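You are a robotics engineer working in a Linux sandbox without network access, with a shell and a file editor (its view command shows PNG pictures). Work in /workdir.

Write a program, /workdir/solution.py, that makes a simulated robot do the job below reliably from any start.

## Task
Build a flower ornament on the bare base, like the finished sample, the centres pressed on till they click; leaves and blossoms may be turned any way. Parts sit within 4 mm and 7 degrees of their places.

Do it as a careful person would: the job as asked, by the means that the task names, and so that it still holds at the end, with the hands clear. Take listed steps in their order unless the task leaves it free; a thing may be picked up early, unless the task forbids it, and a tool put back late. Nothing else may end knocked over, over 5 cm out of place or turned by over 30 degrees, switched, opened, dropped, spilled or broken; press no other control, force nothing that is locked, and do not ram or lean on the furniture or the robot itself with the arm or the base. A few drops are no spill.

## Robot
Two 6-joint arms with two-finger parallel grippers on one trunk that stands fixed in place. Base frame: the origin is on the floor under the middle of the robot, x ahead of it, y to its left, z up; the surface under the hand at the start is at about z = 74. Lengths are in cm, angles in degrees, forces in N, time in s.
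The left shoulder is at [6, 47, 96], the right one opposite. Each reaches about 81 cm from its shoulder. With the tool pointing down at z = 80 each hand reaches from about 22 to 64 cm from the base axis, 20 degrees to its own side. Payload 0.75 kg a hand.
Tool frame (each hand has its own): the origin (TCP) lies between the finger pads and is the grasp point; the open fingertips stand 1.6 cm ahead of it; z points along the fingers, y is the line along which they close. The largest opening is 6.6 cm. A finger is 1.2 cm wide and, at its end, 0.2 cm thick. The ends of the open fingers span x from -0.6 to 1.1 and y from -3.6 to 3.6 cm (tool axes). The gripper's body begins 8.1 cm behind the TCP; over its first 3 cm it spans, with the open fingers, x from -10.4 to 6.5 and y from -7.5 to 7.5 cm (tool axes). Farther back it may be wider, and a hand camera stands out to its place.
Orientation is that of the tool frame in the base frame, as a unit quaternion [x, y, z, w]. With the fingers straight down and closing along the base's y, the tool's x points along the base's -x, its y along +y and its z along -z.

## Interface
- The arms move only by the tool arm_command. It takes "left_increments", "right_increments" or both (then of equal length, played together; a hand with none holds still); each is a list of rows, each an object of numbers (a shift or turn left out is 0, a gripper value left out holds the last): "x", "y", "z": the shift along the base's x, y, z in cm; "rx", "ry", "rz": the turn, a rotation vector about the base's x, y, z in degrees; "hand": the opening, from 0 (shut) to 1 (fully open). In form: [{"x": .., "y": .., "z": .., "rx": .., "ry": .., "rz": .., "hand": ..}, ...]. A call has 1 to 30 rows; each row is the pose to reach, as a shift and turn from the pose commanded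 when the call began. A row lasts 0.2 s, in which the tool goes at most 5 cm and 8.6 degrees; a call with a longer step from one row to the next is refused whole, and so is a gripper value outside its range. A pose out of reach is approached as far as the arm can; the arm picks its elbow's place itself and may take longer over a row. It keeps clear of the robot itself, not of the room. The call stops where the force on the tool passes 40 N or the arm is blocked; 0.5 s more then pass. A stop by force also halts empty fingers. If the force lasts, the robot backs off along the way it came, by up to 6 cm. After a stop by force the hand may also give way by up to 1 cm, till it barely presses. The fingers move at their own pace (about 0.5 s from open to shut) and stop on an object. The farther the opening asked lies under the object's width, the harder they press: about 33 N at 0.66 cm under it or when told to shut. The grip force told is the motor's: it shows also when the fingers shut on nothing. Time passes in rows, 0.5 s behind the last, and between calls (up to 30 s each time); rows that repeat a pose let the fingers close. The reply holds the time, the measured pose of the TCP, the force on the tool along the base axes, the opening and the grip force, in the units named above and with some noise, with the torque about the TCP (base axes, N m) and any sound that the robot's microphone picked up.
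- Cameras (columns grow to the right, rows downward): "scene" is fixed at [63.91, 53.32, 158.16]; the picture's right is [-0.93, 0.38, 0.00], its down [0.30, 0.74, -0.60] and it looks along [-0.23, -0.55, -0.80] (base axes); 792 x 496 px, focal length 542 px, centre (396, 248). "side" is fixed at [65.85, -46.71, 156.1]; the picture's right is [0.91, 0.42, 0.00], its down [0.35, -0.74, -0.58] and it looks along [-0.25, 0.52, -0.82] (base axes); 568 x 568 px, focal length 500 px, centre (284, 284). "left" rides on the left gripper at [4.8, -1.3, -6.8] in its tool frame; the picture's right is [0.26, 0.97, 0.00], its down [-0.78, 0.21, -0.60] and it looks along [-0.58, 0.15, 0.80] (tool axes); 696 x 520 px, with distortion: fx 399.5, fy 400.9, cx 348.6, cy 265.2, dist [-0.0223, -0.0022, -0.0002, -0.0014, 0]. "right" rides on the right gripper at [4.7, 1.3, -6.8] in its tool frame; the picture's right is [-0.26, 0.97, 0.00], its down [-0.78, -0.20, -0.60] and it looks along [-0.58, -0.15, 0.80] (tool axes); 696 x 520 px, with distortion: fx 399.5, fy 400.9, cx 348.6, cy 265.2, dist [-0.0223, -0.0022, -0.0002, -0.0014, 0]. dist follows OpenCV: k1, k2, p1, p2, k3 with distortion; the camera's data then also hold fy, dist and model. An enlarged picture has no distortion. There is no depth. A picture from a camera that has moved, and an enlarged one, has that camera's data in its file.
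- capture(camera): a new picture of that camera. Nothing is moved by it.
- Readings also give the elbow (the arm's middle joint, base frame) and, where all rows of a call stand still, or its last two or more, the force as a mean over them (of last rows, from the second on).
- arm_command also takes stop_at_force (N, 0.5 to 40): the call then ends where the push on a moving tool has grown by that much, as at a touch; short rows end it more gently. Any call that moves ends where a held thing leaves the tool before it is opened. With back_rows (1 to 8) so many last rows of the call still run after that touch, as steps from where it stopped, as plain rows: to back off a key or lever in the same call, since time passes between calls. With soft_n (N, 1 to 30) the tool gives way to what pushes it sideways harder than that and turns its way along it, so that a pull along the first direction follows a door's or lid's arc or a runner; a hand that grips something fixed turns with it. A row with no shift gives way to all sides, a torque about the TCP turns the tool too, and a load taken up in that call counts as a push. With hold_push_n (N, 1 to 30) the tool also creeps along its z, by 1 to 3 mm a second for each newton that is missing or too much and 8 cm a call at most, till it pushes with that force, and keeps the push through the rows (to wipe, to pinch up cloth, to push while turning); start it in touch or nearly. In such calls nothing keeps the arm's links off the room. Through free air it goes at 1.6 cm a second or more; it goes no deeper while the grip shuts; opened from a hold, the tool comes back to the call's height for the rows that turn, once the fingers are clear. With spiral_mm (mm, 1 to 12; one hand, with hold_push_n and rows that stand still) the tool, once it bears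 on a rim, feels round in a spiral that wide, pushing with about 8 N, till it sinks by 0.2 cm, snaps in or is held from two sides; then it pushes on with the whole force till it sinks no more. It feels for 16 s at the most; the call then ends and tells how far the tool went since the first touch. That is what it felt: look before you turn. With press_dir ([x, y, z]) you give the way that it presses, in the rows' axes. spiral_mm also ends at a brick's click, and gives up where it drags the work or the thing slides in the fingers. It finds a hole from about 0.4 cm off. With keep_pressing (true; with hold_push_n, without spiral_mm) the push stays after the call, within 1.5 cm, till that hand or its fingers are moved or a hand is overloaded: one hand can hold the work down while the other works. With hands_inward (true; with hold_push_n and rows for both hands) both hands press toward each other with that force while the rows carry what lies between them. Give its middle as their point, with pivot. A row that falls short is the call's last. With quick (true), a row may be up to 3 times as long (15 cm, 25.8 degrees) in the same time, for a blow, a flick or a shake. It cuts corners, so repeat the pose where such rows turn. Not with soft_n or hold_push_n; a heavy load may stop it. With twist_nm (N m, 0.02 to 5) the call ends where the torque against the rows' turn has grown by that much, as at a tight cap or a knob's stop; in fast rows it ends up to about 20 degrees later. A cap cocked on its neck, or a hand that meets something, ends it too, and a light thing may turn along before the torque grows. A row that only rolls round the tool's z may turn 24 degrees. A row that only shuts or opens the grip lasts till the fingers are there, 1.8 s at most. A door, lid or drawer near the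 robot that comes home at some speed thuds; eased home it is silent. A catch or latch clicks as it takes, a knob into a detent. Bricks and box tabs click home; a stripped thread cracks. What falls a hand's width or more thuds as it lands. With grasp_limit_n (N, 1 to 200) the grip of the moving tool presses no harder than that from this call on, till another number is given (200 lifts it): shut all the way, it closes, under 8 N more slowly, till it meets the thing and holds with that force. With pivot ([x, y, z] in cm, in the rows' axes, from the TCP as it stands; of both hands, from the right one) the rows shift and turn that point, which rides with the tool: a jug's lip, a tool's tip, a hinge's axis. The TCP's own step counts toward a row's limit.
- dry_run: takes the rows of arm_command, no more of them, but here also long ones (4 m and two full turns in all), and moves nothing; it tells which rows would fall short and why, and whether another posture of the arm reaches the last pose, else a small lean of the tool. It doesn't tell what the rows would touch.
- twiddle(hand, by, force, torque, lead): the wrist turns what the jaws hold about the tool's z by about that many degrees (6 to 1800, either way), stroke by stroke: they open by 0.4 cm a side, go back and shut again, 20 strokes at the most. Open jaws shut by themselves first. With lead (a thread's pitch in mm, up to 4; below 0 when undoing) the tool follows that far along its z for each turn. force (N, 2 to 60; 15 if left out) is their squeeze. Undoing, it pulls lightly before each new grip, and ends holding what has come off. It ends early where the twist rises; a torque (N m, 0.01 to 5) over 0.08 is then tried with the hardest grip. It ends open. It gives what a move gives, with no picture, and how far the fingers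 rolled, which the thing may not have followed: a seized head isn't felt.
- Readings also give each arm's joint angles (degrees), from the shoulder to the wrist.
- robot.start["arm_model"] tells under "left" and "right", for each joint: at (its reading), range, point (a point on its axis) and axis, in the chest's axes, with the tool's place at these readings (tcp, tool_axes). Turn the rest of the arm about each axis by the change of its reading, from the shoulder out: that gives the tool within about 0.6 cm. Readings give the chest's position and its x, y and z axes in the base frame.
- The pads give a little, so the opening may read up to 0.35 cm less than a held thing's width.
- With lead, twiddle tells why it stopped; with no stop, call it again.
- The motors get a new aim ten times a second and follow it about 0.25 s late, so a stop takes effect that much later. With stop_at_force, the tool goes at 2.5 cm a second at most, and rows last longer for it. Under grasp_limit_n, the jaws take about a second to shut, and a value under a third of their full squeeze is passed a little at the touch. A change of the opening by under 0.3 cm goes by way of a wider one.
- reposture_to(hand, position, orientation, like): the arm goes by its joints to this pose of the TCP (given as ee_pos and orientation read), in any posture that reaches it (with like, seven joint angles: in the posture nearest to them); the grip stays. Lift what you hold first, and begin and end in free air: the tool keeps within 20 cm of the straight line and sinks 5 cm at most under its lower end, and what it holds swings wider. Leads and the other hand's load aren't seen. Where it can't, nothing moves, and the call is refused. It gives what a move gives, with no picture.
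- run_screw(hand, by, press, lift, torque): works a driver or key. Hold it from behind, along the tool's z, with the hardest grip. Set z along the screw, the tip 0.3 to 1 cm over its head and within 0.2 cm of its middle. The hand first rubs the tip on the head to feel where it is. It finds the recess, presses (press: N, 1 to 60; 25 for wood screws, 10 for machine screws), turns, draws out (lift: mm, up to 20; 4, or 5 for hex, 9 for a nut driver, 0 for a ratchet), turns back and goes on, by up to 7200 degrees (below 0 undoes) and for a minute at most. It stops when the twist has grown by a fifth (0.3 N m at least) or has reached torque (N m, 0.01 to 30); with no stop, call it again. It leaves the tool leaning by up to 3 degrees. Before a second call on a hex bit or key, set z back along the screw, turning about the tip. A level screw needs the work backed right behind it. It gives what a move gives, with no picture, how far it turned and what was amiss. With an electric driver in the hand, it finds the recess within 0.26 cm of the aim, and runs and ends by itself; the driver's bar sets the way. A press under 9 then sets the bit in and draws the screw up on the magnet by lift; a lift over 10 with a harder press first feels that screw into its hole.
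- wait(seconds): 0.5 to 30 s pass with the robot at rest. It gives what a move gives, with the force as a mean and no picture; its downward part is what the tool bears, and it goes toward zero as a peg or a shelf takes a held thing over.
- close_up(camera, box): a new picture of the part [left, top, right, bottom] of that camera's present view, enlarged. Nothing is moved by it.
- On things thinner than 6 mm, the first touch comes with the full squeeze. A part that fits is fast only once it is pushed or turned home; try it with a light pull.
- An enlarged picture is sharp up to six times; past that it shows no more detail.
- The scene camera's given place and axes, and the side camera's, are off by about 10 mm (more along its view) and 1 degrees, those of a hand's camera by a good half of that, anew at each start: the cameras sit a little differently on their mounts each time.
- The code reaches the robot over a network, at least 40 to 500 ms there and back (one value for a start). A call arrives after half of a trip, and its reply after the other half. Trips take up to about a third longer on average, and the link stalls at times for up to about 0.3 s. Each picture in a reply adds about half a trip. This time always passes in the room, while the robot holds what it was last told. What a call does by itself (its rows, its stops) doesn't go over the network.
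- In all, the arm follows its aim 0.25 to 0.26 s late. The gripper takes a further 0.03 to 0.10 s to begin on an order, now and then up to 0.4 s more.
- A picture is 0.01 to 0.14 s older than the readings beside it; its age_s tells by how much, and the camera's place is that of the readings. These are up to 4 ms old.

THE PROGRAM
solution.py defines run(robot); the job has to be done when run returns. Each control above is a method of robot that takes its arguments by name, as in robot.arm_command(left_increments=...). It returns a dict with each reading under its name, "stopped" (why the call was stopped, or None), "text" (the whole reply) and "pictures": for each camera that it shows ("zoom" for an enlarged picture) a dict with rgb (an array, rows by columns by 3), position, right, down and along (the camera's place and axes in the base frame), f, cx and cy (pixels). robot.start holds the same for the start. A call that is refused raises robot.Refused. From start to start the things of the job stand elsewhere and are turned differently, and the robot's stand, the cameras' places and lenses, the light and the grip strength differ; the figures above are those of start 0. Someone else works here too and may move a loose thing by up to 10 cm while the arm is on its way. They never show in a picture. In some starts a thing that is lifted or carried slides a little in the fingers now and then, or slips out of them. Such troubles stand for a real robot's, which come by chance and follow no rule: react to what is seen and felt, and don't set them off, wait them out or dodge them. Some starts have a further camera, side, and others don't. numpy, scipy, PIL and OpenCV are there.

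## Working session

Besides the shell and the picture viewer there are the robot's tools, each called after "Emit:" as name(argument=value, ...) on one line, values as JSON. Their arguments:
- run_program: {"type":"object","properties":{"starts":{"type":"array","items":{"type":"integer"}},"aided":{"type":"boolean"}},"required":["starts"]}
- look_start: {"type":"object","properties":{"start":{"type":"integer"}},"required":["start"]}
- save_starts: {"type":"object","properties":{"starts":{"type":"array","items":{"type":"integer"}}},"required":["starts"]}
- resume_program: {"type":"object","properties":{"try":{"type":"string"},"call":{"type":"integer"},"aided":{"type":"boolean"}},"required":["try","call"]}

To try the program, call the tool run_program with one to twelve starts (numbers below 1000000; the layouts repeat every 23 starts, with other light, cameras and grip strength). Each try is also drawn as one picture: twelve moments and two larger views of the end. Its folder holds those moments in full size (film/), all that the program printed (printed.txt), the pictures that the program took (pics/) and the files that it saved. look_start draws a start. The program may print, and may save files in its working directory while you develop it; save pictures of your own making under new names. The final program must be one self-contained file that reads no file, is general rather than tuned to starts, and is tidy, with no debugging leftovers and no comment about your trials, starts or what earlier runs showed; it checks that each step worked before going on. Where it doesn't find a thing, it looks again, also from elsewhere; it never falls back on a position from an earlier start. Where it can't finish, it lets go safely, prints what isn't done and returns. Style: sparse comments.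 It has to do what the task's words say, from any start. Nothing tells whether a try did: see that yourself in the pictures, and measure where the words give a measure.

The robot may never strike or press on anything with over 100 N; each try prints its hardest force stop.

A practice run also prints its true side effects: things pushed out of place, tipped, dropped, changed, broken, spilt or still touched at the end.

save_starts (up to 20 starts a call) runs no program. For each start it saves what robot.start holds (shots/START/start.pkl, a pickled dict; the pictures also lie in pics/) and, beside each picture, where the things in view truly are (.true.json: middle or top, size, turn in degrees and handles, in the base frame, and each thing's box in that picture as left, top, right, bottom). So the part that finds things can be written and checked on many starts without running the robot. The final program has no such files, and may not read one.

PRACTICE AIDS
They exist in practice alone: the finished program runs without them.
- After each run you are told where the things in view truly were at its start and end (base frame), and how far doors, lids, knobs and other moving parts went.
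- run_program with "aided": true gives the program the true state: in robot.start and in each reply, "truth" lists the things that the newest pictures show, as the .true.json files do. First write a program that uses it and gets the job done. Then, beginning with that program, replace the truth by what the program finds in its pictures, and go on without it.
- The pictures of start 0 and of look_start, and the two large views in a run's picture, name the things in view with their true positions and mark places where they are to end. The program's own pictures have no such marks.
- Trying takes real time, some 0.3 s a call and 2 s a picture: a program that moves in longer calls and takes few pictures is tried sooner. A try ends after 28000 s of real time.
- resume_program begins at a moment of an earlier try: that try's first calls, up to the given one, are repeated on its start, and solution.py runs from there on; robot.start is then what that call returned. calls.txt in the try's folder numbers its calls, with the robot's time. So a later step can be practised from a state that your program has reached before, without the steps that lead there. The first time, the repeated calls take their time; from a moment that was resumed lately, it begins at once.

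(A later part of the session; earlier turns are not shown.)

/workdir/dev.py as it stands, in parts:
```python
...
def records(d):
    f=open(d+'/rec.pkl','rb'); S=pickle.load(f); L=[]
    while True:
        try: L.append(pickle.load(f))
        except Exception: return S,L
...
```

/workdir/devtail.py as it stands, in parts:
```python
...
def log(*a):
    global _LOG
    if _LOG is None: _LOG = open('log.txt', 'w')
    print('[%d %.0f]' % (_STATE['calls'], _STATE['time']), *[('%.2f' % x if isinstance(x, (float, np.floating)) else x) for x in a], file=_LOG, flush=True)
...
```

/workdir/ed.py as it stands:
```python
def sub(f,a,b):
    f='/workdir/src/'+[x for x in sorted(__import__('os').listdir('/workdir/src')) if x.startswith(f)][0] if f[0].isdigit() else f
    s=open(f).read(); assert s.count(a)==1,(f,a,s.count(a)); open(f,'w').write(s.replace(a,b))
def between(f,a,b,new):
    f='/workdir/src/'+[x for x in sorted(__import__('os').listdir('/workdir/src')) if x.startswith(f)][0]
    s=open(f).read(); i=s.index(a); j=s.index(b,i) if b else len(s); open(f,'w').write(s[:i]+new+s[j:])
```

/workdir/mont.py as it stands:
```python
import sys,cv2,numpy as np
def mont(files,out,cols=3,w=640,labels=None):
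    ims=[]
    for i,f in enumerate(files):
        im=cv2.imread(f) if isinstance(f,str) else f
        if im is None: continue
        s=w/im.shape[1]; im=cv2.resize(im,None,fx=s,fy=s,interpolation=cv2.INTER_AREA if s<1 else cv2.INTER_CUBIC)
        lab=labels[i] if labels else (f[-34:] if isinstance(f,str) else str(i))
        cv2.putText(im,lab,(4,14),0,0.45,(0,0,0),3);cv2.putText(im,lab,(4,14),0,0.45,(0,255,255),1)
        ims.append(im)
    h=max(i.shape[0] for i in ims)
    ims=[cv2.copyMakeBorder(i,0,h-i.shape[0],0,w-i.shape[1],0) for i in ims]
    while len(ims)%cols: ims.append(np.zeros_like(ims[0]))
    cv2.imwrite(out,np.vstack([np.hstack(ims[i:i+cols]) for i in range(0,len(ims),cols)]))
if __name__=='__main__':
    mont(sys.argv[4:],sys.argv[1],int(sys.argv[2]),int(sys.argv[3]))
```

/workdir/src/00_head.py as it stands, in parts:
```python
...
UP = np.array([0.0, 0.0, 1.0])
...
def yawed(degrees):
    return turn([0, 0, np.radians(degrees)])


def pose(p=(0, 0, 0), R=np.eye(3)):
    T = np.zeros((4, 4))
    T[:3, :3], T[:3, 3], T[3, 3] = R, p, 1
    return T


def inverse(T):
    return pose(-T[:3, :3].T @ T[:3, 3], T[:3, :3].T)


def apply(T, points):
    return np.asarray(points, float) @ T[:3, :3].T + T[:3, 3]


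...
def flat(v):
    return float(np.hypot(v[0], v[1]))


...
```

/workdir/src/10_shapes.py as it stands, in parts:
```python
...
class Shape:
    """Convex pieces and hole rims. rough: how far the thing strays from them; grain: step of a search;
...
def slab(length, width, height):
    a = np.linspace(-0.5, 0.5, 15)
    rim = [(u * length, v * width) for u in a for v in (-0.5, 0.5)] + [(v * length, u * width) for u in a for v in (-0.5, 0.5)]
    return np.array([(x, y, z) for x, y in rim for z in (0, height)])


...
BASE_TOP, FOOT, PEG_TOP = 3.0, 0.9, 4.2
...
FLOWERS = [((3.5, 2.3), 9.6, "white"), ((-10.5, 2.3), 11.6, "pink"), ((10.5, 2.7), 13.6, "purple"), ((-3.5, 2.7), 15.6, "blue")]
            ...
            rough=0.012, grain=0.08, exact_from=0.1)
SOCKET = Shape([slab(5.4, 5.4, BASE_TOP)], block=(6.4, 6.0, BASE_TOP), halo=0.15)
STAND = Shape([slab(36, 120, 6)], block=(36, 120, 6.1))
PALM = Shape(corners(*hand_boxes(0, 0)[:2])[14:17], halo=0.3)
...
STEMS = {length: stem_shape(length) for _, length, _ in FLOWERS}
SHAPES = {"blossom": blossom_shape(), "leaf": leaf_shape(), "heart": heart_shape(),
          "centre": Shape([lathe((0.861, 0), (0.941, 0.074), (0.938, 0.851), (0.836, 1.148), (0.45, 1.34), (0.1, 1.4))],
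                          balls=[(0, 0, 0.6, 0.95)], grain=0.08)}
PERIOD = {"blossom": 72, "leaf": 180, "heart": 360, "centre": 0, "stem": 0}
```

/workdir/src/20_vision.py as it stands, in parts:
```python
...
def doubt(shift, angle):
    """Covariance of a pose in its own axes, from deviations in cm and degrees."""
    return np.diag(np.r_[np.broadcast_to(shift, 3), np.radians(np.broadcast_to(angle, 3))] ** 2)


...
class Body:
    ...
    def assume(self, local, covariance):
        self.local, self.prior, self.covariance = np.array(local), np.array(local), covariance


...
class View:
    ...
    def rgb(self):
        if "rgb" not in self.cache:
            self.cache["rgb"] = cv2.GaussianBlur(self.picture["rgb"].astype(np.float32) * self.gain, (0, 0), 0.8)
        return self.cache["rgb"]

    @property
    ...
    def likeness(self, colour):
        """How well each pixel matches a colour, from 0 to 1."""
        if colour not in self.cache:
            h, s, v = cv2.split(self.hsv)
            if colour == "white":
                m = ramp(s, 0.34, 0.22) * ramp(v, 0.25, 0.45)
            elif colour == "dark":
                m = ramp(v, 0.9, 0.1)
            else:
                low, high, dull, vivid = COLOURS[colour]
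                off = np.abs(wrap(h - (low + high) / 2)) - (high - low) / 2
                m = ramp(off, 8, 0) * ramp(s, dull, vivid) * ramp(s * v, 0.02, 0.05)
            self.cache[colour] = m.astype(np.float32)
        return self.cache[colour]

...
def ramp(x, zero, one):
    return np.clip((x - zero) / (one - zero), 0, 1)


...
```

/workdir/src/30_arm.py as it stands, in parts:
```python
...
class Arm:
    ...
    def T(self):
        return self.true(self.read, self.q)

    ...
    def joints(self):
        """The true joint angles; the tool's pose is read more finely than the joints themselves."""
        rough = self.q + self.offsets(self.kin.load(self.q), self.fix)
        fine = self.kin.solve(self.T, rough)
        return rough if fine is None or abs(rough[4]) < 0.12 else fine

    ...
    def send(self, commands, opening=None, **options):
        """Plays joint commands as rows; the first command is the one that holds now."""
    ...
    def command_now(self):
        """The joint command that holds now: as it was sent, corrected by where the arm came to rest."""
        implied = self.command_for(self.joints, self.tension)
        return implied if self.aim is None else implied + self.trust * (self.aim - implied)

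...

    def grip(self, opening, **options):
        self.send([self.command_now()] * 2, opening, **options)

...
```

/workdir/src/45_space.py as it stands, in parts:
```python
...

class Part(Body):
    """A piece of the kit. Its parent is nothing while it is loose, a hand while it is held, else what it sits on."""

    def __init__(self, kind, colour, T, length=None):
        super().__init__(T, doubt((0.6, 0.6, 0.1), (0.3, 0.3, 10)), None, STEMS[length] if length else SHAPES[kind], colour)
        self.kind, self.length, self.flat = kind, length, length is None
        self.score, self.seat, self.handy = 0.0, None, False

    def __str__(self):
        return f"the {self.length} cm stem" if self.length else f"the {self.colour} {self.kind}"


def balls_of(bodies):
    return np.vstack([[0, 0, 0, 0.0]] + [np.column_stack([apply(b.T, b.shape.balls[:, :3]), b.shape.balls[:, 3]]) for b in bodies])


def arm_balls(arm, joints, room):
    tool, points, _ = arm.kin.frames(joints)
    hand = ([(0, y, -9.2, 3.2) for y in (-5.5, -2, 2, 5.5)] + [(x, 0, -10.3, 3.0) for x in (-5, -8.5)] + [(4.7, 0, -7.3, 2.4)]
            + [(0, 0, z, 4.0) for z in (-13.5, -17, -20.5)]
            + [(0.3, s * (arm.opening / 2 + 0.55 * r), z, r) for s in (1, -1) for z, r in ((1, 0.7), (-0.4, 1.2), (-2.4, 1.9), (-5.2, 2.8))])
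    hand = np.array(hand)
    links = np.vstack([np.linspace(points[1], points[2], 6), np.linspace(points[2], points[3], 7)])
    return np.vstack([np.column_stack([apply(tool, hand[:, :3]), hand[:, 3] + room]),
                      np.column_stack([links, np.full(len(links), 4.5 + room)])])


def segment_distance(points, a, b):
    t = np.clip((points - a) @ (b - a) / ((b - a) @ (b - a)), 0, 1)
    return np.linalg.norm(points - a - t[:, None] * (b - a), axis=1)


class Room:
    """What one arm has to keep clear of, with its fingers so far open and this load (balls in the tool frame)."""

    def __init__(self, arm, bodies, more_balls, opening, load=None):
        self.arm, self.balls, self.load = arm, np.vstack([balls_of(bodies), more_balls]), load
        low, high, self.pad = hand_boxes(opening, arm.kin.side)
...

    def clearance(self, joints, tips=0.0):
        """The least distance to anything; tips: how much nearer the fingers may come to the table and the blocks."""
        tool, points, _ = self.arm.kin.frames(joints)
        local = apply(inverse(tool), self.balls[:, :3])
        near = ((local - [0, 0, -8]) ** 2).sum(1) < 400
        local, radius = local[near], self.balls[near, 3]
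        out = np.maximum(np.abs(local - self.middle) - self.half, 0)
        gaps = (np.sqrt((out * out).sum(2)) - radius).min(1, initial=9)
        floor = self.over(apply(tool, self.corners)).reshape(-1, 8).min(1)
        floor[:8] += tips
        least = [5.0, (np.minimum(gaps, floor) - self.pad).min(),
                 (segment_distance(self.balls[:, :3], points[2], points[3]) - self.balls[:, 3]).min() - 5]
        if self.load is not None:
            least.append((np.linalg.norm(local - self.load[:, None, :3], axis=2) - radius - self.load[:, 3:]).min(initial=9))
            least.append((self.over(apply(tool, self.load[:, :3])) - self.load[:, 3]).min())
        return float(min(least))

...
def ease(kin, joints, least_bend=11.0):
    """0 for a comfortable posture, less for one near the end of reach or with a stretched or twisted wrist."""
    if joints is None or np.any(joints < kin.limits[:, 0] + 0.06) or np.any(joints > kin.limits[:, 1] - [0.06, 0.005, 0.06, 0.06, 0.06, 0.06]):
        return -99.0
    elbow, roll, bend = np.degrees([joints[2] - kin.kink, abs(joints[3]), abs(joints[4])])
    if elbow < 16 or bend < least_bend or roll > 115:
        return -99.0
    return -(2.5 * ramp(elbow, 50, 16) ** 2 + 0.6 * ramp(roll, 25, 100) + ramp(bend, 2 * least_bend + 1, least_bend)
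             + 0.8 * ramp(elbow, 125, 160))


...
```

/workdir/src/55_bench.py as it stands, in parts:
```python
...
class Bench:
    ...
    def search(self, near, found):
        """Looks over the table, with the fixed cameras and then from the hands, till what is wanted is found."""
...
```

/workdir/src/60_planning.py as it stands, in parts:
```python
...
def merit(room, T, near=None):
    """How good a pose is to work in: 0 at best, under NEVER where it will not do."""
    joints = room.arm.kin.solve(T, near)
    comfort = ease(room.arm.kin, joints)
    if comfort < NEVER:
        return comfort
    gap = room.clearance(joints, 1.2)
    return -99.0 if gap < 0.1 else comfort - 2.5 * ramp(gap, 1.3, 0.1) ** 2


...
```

View /workdir/v/a.jpg

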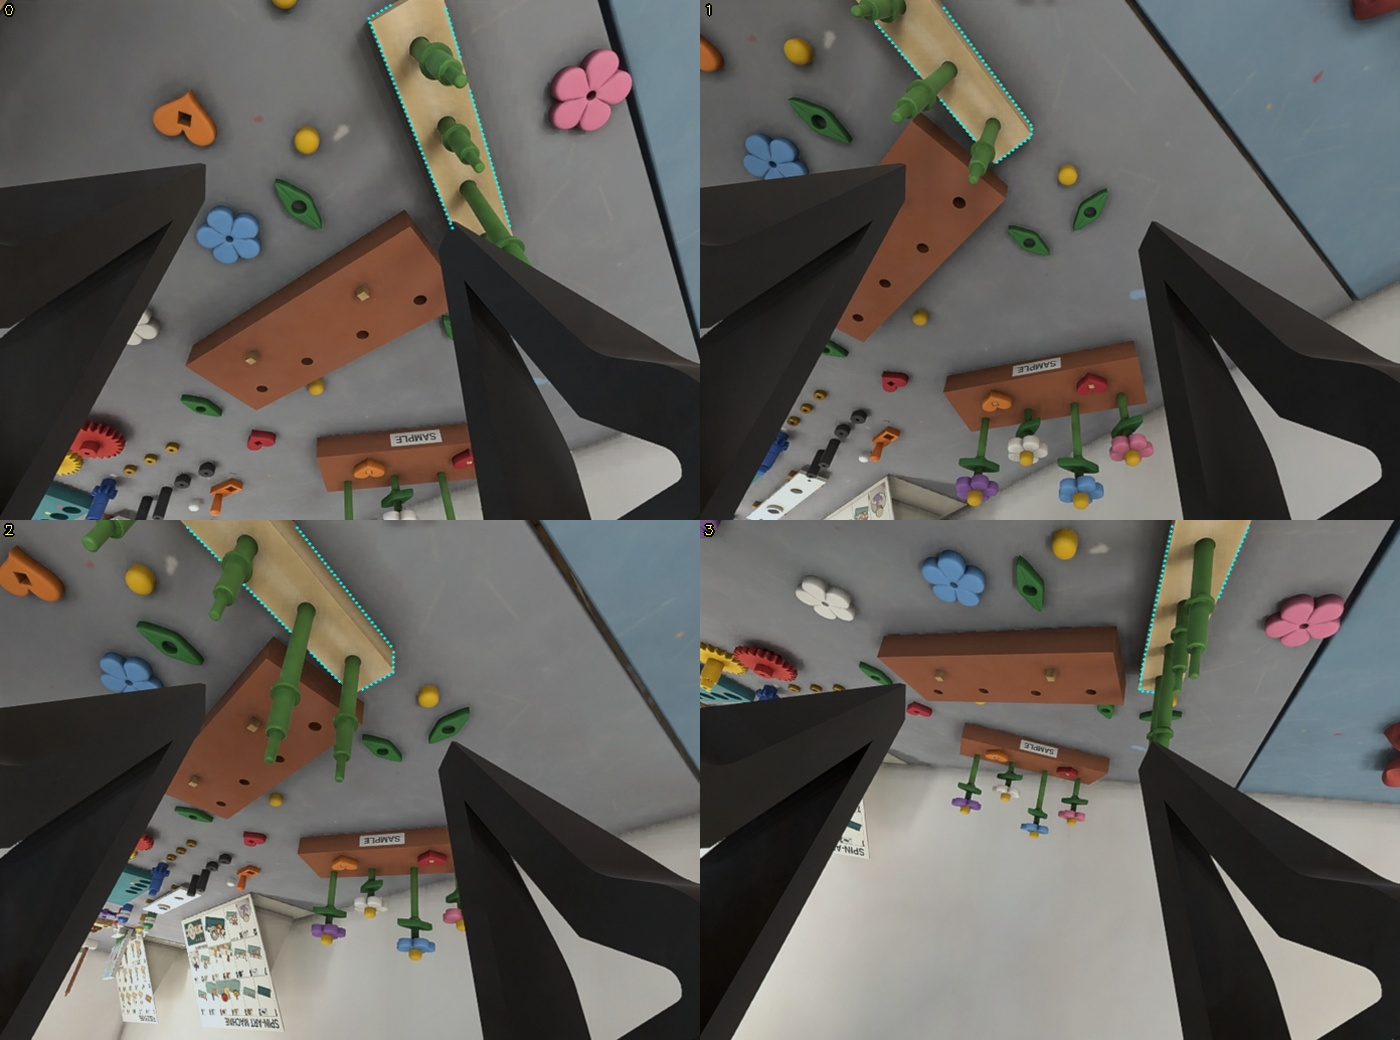

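```bash
cd /workdir && grep -h "no click" runs/020*/printed.txt | wc -l; python3 - <<'E'
from dev import *
import re,collections
C=collections.defaultdict(list)
for f in sorted(glob.glob('/workdir/runs/020*/log.txt')):
    for l in open(f):
        m=re.search(r'MOVE the (.*?) \[.*to (.*)',l)
        if m: cur=m.group(1).split()[-1]; to=m.group(2)
        m=re.search(r'inspect ([\d.]+) ([\d.]+) ([-\d.]+) lean \[(.*?)\] \[(.*?)\]',l)
        if m: C[cur].append((float(m.group(1)),float(m.group(3)),flat([float(x) for x in m.group(4).split()]),flat([float(x) for x in m.group(5).split()]),f[18:-8],to))
for k,v in C.items():
    a=np.array([x[:4] for x in v]); print(k,len(v),'share',np.sort(a[:,0])[:4],'h',np.sort(a[:,1])[[0,1,2,-3,-2,-1]],'lean',np.sort(a[:,2])[-5:],'seat lean',np.sort(a[:,3])[-6:])
for s in (0,2,3,5,6,8):
    S,L=records('runs/020_start%d'%s); T={}
    for n,kw,r in L[-60:]:
        for t in r.get('truth') or []: T[t['name']]=t
    b=T['bare clay base']; B=pose(b['centre'],yawed(b['yaw']))
    print(s,[(c, (apply(inverse(B),T[c+' clay blossom']['centre'])[:2]-h).round(2).tolist()) for h,n,c in FLOWERS],[round(x[3],1) for x in C['centre'] if x[4].endswith('start%d'%s)])
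E
```

```text
0
heart 20 share [0.6  0.75 0.77 0.8 ] h [0.03 0.03 0.04 0.07 0.07 0.07] lean [1.05 1.54 1.57 2.3  2.89] seat lean [0. 0. 0. 0. 0. 0.]
stem 38 share [0.9  0.9  0.91 0.92] h [-0.15 -0.14 -0.14 -0.06 -0.04  0.03] lean [0.48 0.49 0.49 0.57 1.08] seat lean [0. 0. 0. 0. 0. 0.]
leaf 35 share [0.64 0.72 0.85 0.87] h [-0.19 -0.07 -0.06  0.05  0.07  0.09] lean [2.14 2.23 2.44 2.48 3.04] seat lean [0.59 0.63 0.65 0.85 2.14 2.35]
blossom 35 share [0.65 0.71 0.89 0.91] h [0.03 0.03 0.03 0.06 0.07 0.08] lean [1.16 1.18 1.23 1.23 1.39] seat lean [0.76 0.77 0.84 0.85 0.86 0.98]
centre 33 share [0.57 0.87 0.89 0.89] h [-0.02  0.01  0.01  0.16  0.17  0.19] lean [0.88 1.15 1.16 1.2  2.55] seat lean [0.82 0.83 0.85 0.87 0.91 2.18]
0 [('white', [0.2, 0.1]), ('pink', [-0.1, -0.2]), ('purple', [0.0, 0.2]), ('blue', [0.2, -0.1])] [2.2, 0.3, 0.3, 0.3]
2 [('white', [-0.1, 0.2]), ('pink', [0.1, 0.1]), ('purple', [-0.2, 0.1]), ('blue', [0.0, -0.1])] [0.8, 0.3, 0.1, 0.3]
3 [('white', [0.01, 0.14]), ('pink', [0.16, -0.23]), ('purple', [0.09, -0.18]), ('blue', [0.22, -0.0])] [0.4, 0.5, 0.9, 0.4]
5 [('white', [-0.16, 0.14]), ('pink', [0.04, 0.18]), ('purple', [0.05, -0.08]), ('blue', [-0.15, 0.06])] [0.6, 0.3, 0.8, 0.2]
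6 [('white', [-0.04, 0.16]), ('pink', [0.06, 0.02]), ('purple', [0.05, 0.18]), ('blue', [-0.14, -0.16])] [0.5, 0.1, 0.9, 0.5]
8 [('white', [0.2, 0.0]), ('pink', [0.1, 0.2]), ('purple', [-0.1, 0.1]), ('blue', [0.0, -0.2])] [0.5, 0.4, 0.8, 0.3]
```

```bash
cd /workdir && cp -r src old/src_021 && python3 - <<'E'
from ed import *
# --- vision: bright channels
sub('20','''            self.cache["rgb"] = cv2.GaussianBlur(self.picture["rgb"].astype(np.float32) * self.gain, (0, 0), 0.8)
        return self.cache["rgb"]
''','''            raw = self.picture["rgb"].astype(np.float32)
            gain = self.gain + (self.gain.max() - self.gain) * ramp(raw, 200, 250)  # glare has lost its colour cast
            self.cache["rgb"] = cv2.GaussianBlur(raw * gain, (0, 0), 0.8)
        return self.cache["rgb"]
''')
sub('20','''                m = ramp(v, 0.9, 0.1)
''','''                m = ramp(v, 0.9, 0.1)
            elif colour == "glare":
                m = ramp(self.picture["rgb"].max(2).astype(np.float32), 215, 235)
''')
# --- shapes
sub('10','''SOCKET = Shape([slab(5.4, 5.4, BASE_TOP)], block=(6.4, 6.0, BASE_TOP), halo=0.15)
''','''RACK = Shape([slab(21.6, 4.3, BASE_TOP)], block=(22, 4.7, BASE_TOP), halo=0.15)
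SOCKET = Shape([slab(5.4, 5.4, BASE_TOP)], halo=0.15)
''')
sub('10','''PERIOD = {"blossom": 72''','''# after how many degrees each kind looks the same again; 0 for the round ones
PERIOD = {"blossom": 72''')
# --- arm
sub('30','''    def grip(self, opening, **options):
        self.send([self.command_now()] * 2, opening, **options)''','''    def grip(self, opening, newtons=200):
        self.send([self.command_now()] * 2, opening, grasp_limit_n=newtons)''')
# --- space
between('45','class Part(Body):','def balls_of','''class Part(Body):
    """A piece of the kit. Its parent is nothing while it is loose, a hand while it is held, else what it sits on."""

    def __init__(self, kind, colour, length, T):
        super().__init__(T, None, None, STEMS[length] if length else SHAPES[kind], colour)
        self.kind, self.length, self.sort = kind, length, (kind, colour, length)
        self.score, self.seat, self.handy = 0.0, None, False
        self.unsure(0.6)

    def __str__(self):
        return f"the {self.length} cm stem" if self.length else f"the {self.colour} {self.kind}"

    @property
    def awry(self):
        return self.T[2, 2] < 0.99

    @property
    def middle(self):
        return apply(self.T, self.shape.middle)

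    def unsure(self, shift):
        """Lets the next fit move the part along what it stands on, or freely if it does not stand."""
        turning = 10 if PERIOD[self.kind] else 0.1
        self.assume(self.local, doubt(shift, (10, 10, turning)) if self.awry else doubt((shift, shift, 0.08), (0.5, 0.5, turning)))


def resting(shape, place, R):
    """The pose of a shape that lies at a place, turned so."""
    return pose(place - R @ shape.middle * [1, 1, 0] - (shape.cloud @ R[2]).min() * UP, R)


def covers(block, points, margin=0.0):
    """Which points lie over or under a block."""
    return np.all(np.abs(apply(inverse(block.T), points)[..., :2]) < np.array(block.shape.block[:2]) / 2 + margin, -1)


''')
sub('45','''    def clearance(self, joints, tips=0.0):
        """The least distance to anything; tips: how much nearer the fingers may come to the table and the blocks."""''','''    def clearance(self, joints, working=False):
        """The least distance to anything; working fingers may come right down to the table and the blocks."""''')
sub('45','''        floor[:8] += tips
''','''        if working:
            floor[:8] = 4 * floor[:8] + 0.8
''')
sub('45','''    if elbow < 16 or bend < least_bend or roll > 115:''','''    if elbow < 16 or bend < least_bend or roll > 115 or abs(joints[5]) > 2.9:''')
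sub('60','room.clearance(joints, 1.2)','room.clearance(joints, working=True)')
E
grep -n "\.flat\b\|Part(\|sockets\|foreign\|last_seen\|\.seat\b" src/*.py | cut -c1-170
```

```text
src/45_space.py:5:class Part(Body):
src/45_space.py:11:        self.score, self.seat, self.handy = 0.0, None, False
src/50_finding.py:120:    part, px = Part(kind, colour, pose(spot)), view.f / view.project(spot)[1]
src/55_bench.py:19:        self.pegs, self.sample, self.sockets, self.parts, self.tried, self.foreign = [], [], [], [], [], []
src/55_bench.py:20:        self.lookouts, self.last_seen = {arm: lookouts(arm) for arm in self.arms}, None
src/55_bench.py:29:        return [self.stand] + ([self.base] if self.base else []) + self.pegs + self.sample + self.sockets + self.parts
src/55_bench.py:182:        return [p for p in self.loose() if p.flat and flat(p.T[:3, 3] - place) < 1.6 + 0.5 * p.shape.radius]
src/55_bench.py:193:        view.blockers = [b for b in view.blockers if b.shape.balls.size == 0] + [b for b in self.things() if b.parent or not b.flat]
src/55_bench.py:204:                known = any(p.score > SURE for p in self.lying_at(spot)) or any(c == colour and flat(at - spot) < 1.2 for c, at in self.foreign)
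src/55_bench.py:216:        for part in [p for p in self.loose() if p.flat and p.score <= SURE and (p.kind, p.colour) in self.lacking()]:
src/55_bench.py:245:                stem = Part("stem", "green", pose(spot + FOOT * UP), length)
src/55_bench.py:258:            self.sockets = [Body(pose(p, yawed(along)), shape=SOCKET) for p in stems]
src/55_bench.py:296:        views += itertools.islice(self.sweep(self.sockets[0].T[:3, 3] if self.sockets else self.base.T[:3, 3]), 5)
src/60_planning.py:32:        return part.seat is None and (part.kind, part.colour, part.length) == (self.kind, self.colour, self.length)
src/60_planning.py:113:        self.bench, self.part, self.seat = bench, part, seat
src/60_planning.py:150:        return ranked(Way(way.merit + self.putting(way.arm, way.hold, way.tilt, self.seat), *way[1:4], self.seat) for way in takings)
src/60_planning.py:159:        last = ranked(Way(self.putting(arm, hold, tilt, self.seat) + hold[2] + liking, arm, hold, tilt, self.seat) for arm in self.bench.arms
src/60_planning.py:160:                      for tilt, liking in tilts(self.part) for hold in holds(self.part)[:1 if self.seat.turns else None])[:4]
src/60_planning.py:165:                on = max(way.merit + self.taking(way.arm, hold, way.tilt, stop.T, stop.on is None) + hold[2] * self.seat.turns
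src/60_planning.py:166:                         for way in last for hold in (holds(self.part) if self.seat.turns else [way.hold]))
src/70_handling.py:8:    bench.last_seen = part.T[:3, 3] * [1, 1, 0] + TABLE * UP
src/70_handling.py:26:        bench.foreign.append((part.colour, part.T[:3, 3]))
src/70_handling.py:73:    arm.held, part.parent, part.seat = part, arm.frame, None
src/70_handling.py:93:        self.bench, self.arm, self.seat, self.part = bench, arm, seat, arm.held
src/70_handling.py:102:        return apply(self.seat.T, self.seat.travel * UP)
src/70_handling.py:141:        log("  sight", getattr(eye, "hand", eye), *rep, part_seen and seat_seen, "off", self.offset(), "hand", difference(self.part.prior, self.par
src/70_handling.py:154:        lowered = self.arm.kin.solve(shifted(self.arm.T, self.seat.T[:3, 3] - self.part.T[:3, 3]), self.arm.joints)
src/70_handling.py:204:        return apply(inverse(self.seat.T), self.part.T[:3, 3])
src/70_handling.py:218:        return inverse(self.arm.bias) @ self.seat.T @ pose(height * UP, yawed(self.yaw)) @ inverse(self.part.local)
src/70_handling.py:224:        miss = (apply(goal, end) - apply(self.arm.T, end)) * [1, 1, bottom > self.seat.rim]
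src/70_handling.py:226:        log("  dip", bottom - self.seat.rim, self.offset() - self.seat.rim * UP, "trim", self.trim, self.arm.force)  #D
src/70_handling.py:231:        rim, over = self.seat.rim, self.seat.travel + 0.65
src/70_handling.py:265:        stem = self.seat.host
src/70_handling.py:267:            stem.local = stem.seat.local @ pose(R=yawed(heading(stem.local[:3, 0])))
src/70_handling.py:268:            way = (self.seat.T[:3, 3] - apply(self.seat.T, self.offset())) * [1, 1, 0]
src/80_job.py:15:            part.seat, way.to.part = way.to, part
src/80_job.py:21:            if part.flat and not part.handy and seat:
src/80_job.py:34:        elif not known() or self.bench.last_seen is not None:
src/80_job.py:35:            near, self.bench.last_seen = self.bench.last_seen, None
```

```bash
cd /workdir && ls && wc -l src/*.py && cat src/00_head.py src/10_shapes.py
```

```text
build.py
cal007.pkl
dbg
dev.py
devtail.py
ed.py
mont.py
old
pics
runs
shots
solution.py
src
start0
t1.py
t10.py
t11.py
t12.py
t13.py
t14.py
t15.py
t2.py
t3.py
t4.py
t5.py
t6.py
t7.py
t8.py
t9.py
v
x1.py
x2.py
x3.py
x4.py
x5.py
x6.py
   103 src/00_head.py
   143 src/10_shapes.py
   360 src/20_vision.py
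   235 src/30_arm.py
    80 src/40_calibration.py
   151 src/45_space.py
   125 src/50_finding.py
   372 src/55_bench.py
   213 src/60_planning.py
   328 src/70_handling.py
   104 src/80_job.py
  2214 total
"""Builds the clay flower ornament: hearts on the pegs, then stem, leaf, blossom and centre for each flower.

Every part is located by fitting its outline to the pictures. One hand carries it, and both
hand cameras line it up with its place before it is lowered.
"""
import collections
import copy
import functools
import itertools
import math

import cv2
import numpy as np
from scipy.spatial import ConvexHull
from scipy.spatial.transform import Rotation

cv2.setNumThreads(1)

HANDS = ("left", "right")
UP = np.array([0.0, 0.0, 1.0])
TABLE = 74.0


class Failed(Exception):
    """A step did not work out; the caller may look again and retry."""


# ---------------------------------------------------------------- geometry

def unit(v):
    return np.asarray(v, float) / (np.linalg.norm(v) + 1e-12)


def turn(rotvec):
    angle = math.hypot(*rotvec) + 1e-30
    x, y, z = (float(v) / angle for v in rotvec)
    c, s = math.cos(angle), math.sin(angle)
    k = 1 - c
    return np.array([[c + x * x * k, x * y * k - z * s, x * z * k + y * s],
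                     [x * y * k + z * s, c + y * y * k, y * z * k - x * s],
                     [x * z * k - y * s, y * z * k + x * s, c + z * z * k]])


def rotvec(R):
    cosine, axis = (R[0, 0] + R[1, 1] + R[2, 2] - 1) / 2, np.array([R[2, 1] - R[1, 2], R[0, 2] - R[2, 0], R[1, 0] - R[0, 1]]) / 2
    if cosine < -0.9:
        return Rotation.from_matrix(R).as_rotvec()
    sine = math.hypot(*axis) + 1e-30
    return axis * (math.atan2(sine, cosine) / sine)


def yawed(degrees):
    return turn([0, 0, np.radians(degrees)])


def pose(p=(0, 0, 0), R=np.eye(3)):
    T = np.zeros((4, 4))
    T[:3, :3], T[:3, 3], T[3, 3] = R, p, 1
    return T


def inverse(T):
    return pose(-T[:3, :3].T @ T[:3, 3], T[:3, :3].T)


def apply(T, points):
    return np.asarray(points, float) @ T[:3, :3].T + T[:3, 3]


def shifted(T, d):
    return pose(T[:3, 3] + d, T[:3, :3])


def heading(v):
    return np.degrees(np.arctan2(v[1], v[0]))


def toward(degrees):
    return np.array([np.cos(np.radians(degrees)), np.sin(np.radians(degrees)), 0.0])


def wrap(degrees, period=360.0):
    return (degrees + period / 2) % period - period / 2


def angle_between(a, b):
    return np.degrees(np.arccos(np.clip(unit(a) @ unit(b), -1, 1)))


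def swing(a, b):
    """The shortest rotation that takes direction a to direction b."""
    return turn(unit(np.cross(a, b)) * np.radians(angle_between(a, b)))


def flat(v):
    return float(np.hypot(v[0], v[1]))


def tool_axes(azimuth, tilt):
    """Fingers closing level, leaning by tilt from straight down toward the azimuth."""
    z = toward(azimuth) * np.sin(np.radians(tilt)) - UP * np.cos(np.radians(tilt))
    y = toward(azimuth + 90)
    return np.column_stack([np.cross(y, z), y, z])


# ---------------------------------------------------------------- the kit, in cm

class Shape:
    """Convex pieces and hole rims. rough: how far the thing strays from them; grain: step of a search;
    balls and block: stand-ins for keeping clear of it; halo: how much more than itself it is taken to hide."""

    def __init__(self, pieces, holes=(), balls=(), block=None, rough=0.02, grain=0.12, halo=0.1, exact_from=-np.inf):
        self.pieces, self.holes, self.block = [np.asarray(p, float) for p in pieces], list(holes), block
        self.balls = np.array(balls, float).reshape(-1, 4) if block is None else top_edge(*block)
        self.rough, self.grain, self.halo, self.exact_from = rough, grain, halo, exact_from
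        self.cloud = np.vstack([p[::1 + len(p) // 40] for p in self.pieces])
        self.middle = (self.cloud.min(0) + self.cloud.max(0)) / 2
        self.radius = np.linalg.norm(self.cloud - self.middle, axis=1).max()
        self.faces = [np.unique(ConvexHull(p).equations.round(4), axis=0) for p in self.pieces]


def ring(radius, z, x=0.0, y=0.0, n=32):
    a = np.arange(n) * 2 * np.pi / n
    return np.column_stack([x + radius * np.cos(a), y + radius * np.sin(a), np.full(n, z)])


def lathe(*profile):
    return np.vstack([ring(r, z) for r, z in profile])


def square(side, z):
    return np.array([(x * side / 2, y * side / 2, z) for x in (-1, 1) for y in (-1, 1)])


def arc(x, y, a, b, first, last, n):
    t = np.radians(np.linspace(first, last, n))
    return np.column_stack([x + a * np.cos(t), y + b * np.sin(t)])


def slab(length, width, height):
    a = np.linspace(-0.5, 0.5, 15)
    rim = [(u * length, v * width) for u in a for v in (-0.5, 0.5)] + [(v * length, u * width) for u in a for v in (-0.5, 0.5)]
    return np.array([(x, y, z) for x, y in rim for z in (0, height)])


def top_edge(length, width, height):
    ends = square(1, height) * [length, width, 1]
    sides = [np.linspace(ends[i], ends[j], int(flat(ends[i] - ends[j]) / 1.2) + 2) for i, j in ((0, 1), (1, 3), (3, 2), (2, 0))]
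    return np.pad(np.vstack(sides), ((0, 0), (0, 1)))


def pillow(border, *levels):
    """A flat convex piece: its border, counter-clockwise, is drawn in by some way at each height."""
    border = np.asarray(border, float)
    along = np.roll(border, -1, 0) - np.roll(border, 1, 0)
    outward = np.column_stack([along[:, 1], -along[:, 0]]) / np.linalg.norm(along, axis=1)[:, None]
    return np.vstack([np.column_stack([border - inset * outward, np.full(len(border), z)]) for inset, z in levels])


def blossom_shape():
    petal = pillow(np.vstack([arc(1.849, 0, 1.02, 1.128, -108, 108, 17), [(0.8, 0.75), (0, 0), (0.8, -0.75)]]),
                   (0.06, 0), (0, 0.15), (0, 0.84), (0.06, 0.96), (0.25, 1.06))
    rim = np.vstack([ring(2.3, 0.55, n=15), ring(1.2, 0.55, n=6)])
    return Shape([petal @ yawed(72 * k).T for k in range(5)], [ring(0.329, 1.0, n=20)],
                 [(*p, 0.58) for p in rim], rough=0.025)


def leaf_shape():
    quarter = [(2.843, 0.02), (2.7, 0.166), (2.2, 0.448), (1.5, 0.7), (0.9, 0.914), (0.45, 1.085), (0, 1.152)]
    half = quarter + [(-x, y) for x, y in quarter[-2::-1]]
    return Shape([pillow(half + [(-x, -y) for x, y in half], (0.06, 0), (0, 0.11), (0, 0.8), (0.155, 0.88))],
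                 [ring(0.641, 0.942, n=24)], [(x, y, 0.5, 0.55) for x, y in ((0, 0.6), (0, -0.6), (1.2, 0), (-1.2, 0), (2.3, 0), (-2.3, 0))])


def heart_shape():
    lobe = pillow(np.vstack([arc(1.103, 0.638, 1.061, 1.021, -35, 170, 19), [(-0.3, 0), (0, -1.688), (1.331, -0.609)]]),
                  (0.05, 0), (0, 0.11), (0, 0.99), (0.05, 1.1), (0.25, 1.15))
    tip = pillow([(0.03, -1.88), (0.45, -1.28), (-0.45, -1.28), (-0.03, -1.88)], (0.05, 0.02), (0, 0.11), (0, 0.99), (0.1, 1.09))
    return Shape([lobe, lobe * [-1, 1, 1], tip], [square(0.866, 1.145)],
                 [(s * x, y, 0.6, 0.6) for x, y in ((1.55, 0.6), (0.9, 1.05), (0.9, -0.3), (0.1, -1.25)) for s in (1, -1)])


def stem_shape(length):
    collar, shoulder = length - COLLAR, length - SHOULDER
    return Shape([lathe((0.5, 0), (0.584, 0.09), (0.584, collar - 0.3)),
                  lathe((0.584, collar - 0.59), (0.883, collar - 0.3), (0.883, collar)),
                  lathe((0.584, collar), (0.584, shoulder - 0.085), (0.5, shoulder)),
                  lathe((0.286, shoulder), (0.286, length - 0.095), (0.19, length))],
                 balls=[(0, 0, z, 0.6) for z in np.linspace(0.6, length - 0.6, int(length))] + [(0, 0, collar - 0.2, 0.9)],
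                 rough=0.012, grain=0.08)


@functools.lru_cache(64)
def gripper(opening):
    """Both fingers in the tool frame; only their last 3.5 cm are exact."""
    tip = np.array([(0.92, 0.01, 1.66), (-0.08, 0.01, 1.66), (0.92, 0.15, 1.66), (-0.08, 0.15, 1.66),
                    (1.82, 0.45, -3), (-1.79, 0.47, -3), (1.82, 2.22, -3), (-1.79, 1.6, -3)])
    root = np.array([(x, y, z) for x, z in ((1.7, -2.3), (2.9, -3.8), (3.1, -5.5), (-1.6, -2.5), (-2.7, -5.5))
                     for y in (0.45 - 0.09 * (z + 3), 2.2 - 0.3 * (z + 3))])
    return Shape([piece * [1, side, 1] + [0, side * opening / 2, 0] for piece in (tip, root) for side in (1, -1)],
                 rough=0.012, grain=0.06, exact_from=-1.8)


def hand_boxes(opening, side):
    """The hand as boxes in the tool frame, fingertips first: low corner, high corner, and how much each is padded."""
    y, eye, boxes = opening / 2, -1.35 * side, []
    for x0, x1, y0, y1, z0, z1, pad in ((-0.3, 1.0, 0, 0.45, 0.9, 1.6, 0), (-0.65, 1.15, 0.05, 0.8, 0, 0.9, 0), (-1.05, 1.35, 0.15, 1.2, -1, 0, 0.05),
                                        (-1.5, 1.6, 0.25, 1.6, -2.2, -1, 0.1), (-1.9, 1.9, 0.35, 2.0, -3.4, -2.2, 0.1),
                                        (-2.4, 2.25, 0.45, 2.3, -4.5, -3.4, 0.1), (-2.6, 2.6, 0.45, 2.4, -7.3, -4.5, 0.1)):
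        boxes += [(x0, y + y0, z0, x1, y + y1, z1, pad), (x0, -y - y1, z0, x1, -y - y0, z1, pad)]
    boxes += [(-2.2, -7.5, -10, 2, 7.5, -7.4, 0.4), (-10.4, -2.4, -13, -3, 2.4, -9.3, 0.6), (-2.8, -3, -23, 2.8, 3, -11, 0.7),
              (-3, -4.5, -12.5, 3.3, 4.5, -9, 0.4), (2, eye - 0.5, -8.4, 4.5, eye + 0.5, -7.7, 0.3), (5.4, eye - 0.4, -7.6, 5.4, eye + 0.4, -7.6, 1.35)]
    boxes = np.array(boxes, float)
    return boxes[:, :3], boxes[:, 3:6], boxes[:, 6]


def corners(low, high):
    return np.where((np.arange(8)[:, None] >> np.arange(3)) % 2, high[..., None, :], low[..., None, :])


# hue from, hue to, saturation where it begins to count and where it counts fully
COLOURS = {"clay": (8, 27, 0.28, 0.42), "green": (72, 140, 0.16, 0.28), "pink": (322, 356, 0.12, 0.24),
           "blue": (195, 222, 0.18, 0.32), "purple": (262, 305, 0.12, 0.24), "red": (345, 368, 0.35, 0.52),
           "orange": (20, 38, 0.50, 0.64), "yellow": (36, 60, 0.40, 0.58), "wood": (28, 52, 0.18, 0.32)}

BASE_TOP, FOOT, PEG_TOP = 3.0, 0.9, 4.2
COLLAR, SHOULDER, BLOSSOM_HEIGHT = 4.86, 1.89, 1.04
# as on the sample: the hole in the base, the stem's length and the blossom's colour; the peg and its heart
FLOWERS = [((3.5, 2.3), 9.6, "white"), ((-10.5, 2.3), 11.6, "pink"), ((10.5, 2.7), 13.6, "purple"), ((-3.5, 2.7), 15.6, "blue")]
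HEARTS = [((-7.0, -2.27), "red"), ((7.0, -2.27), "orange")]

BASE = Shape([slab(28, 10.6, BASE_TOP)], [ring(0.64, BASE_TOP, *hole) for hole, _, _ in FLOWERS],
             block=(28, 10.6, BASE_TOP), rough=0.015, grain=0.3, halo=-0.02)
PEG = Shape([np.vstack([square(0.8, 0), square(0.8, 1.11), square(0.62, PEG_TOP - BASE_TOP)])], balls=[(0, 0, 0.7, 0.6)],
            rough=0.012, grain=0.08, exact_from=0.1)
RACK = Shape([slab(21.6, 4.3, BASE_TOP)], block=(22, 4.7, BASE_TOP), halo=0.15)
SOCKET = Shape([slab(5.4, 5.4, BASE_TOP)], halo=0.15)
STAND = Shape([slab(36, 120, 6)], block=(36, 120, 6.1))
PALM = Shape(corners(*hand_boxes(0, 0)[:2])[14:17], halo=0.3)
LINK = Shape([square(7, -3).tolist() + square(7, 33).tolist()])
STEMS = {length: stem_shape(length) for _, length, _ in FLOWERS}
SHAPES = {"blossom": blossom_shape(), "leaf": leaf_shape(), "heart": heart_shape(),
          "centre": Shape([lathe((0.861, 0), (0.941, 0.074), (0.938, 0.851), (0.836, 1.148), (0.45, 1.34), (0.1, 1.4))],
                          balls=[(0, 0, 0.6, 0.95)], grain=0.08)}
# after how many degrees each kind looks the same again; 0 for the round ones
PERIOD = {"blossom": 72, "leaf": 180, "heart": 360, "centre": 0, "stem": 0}
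```

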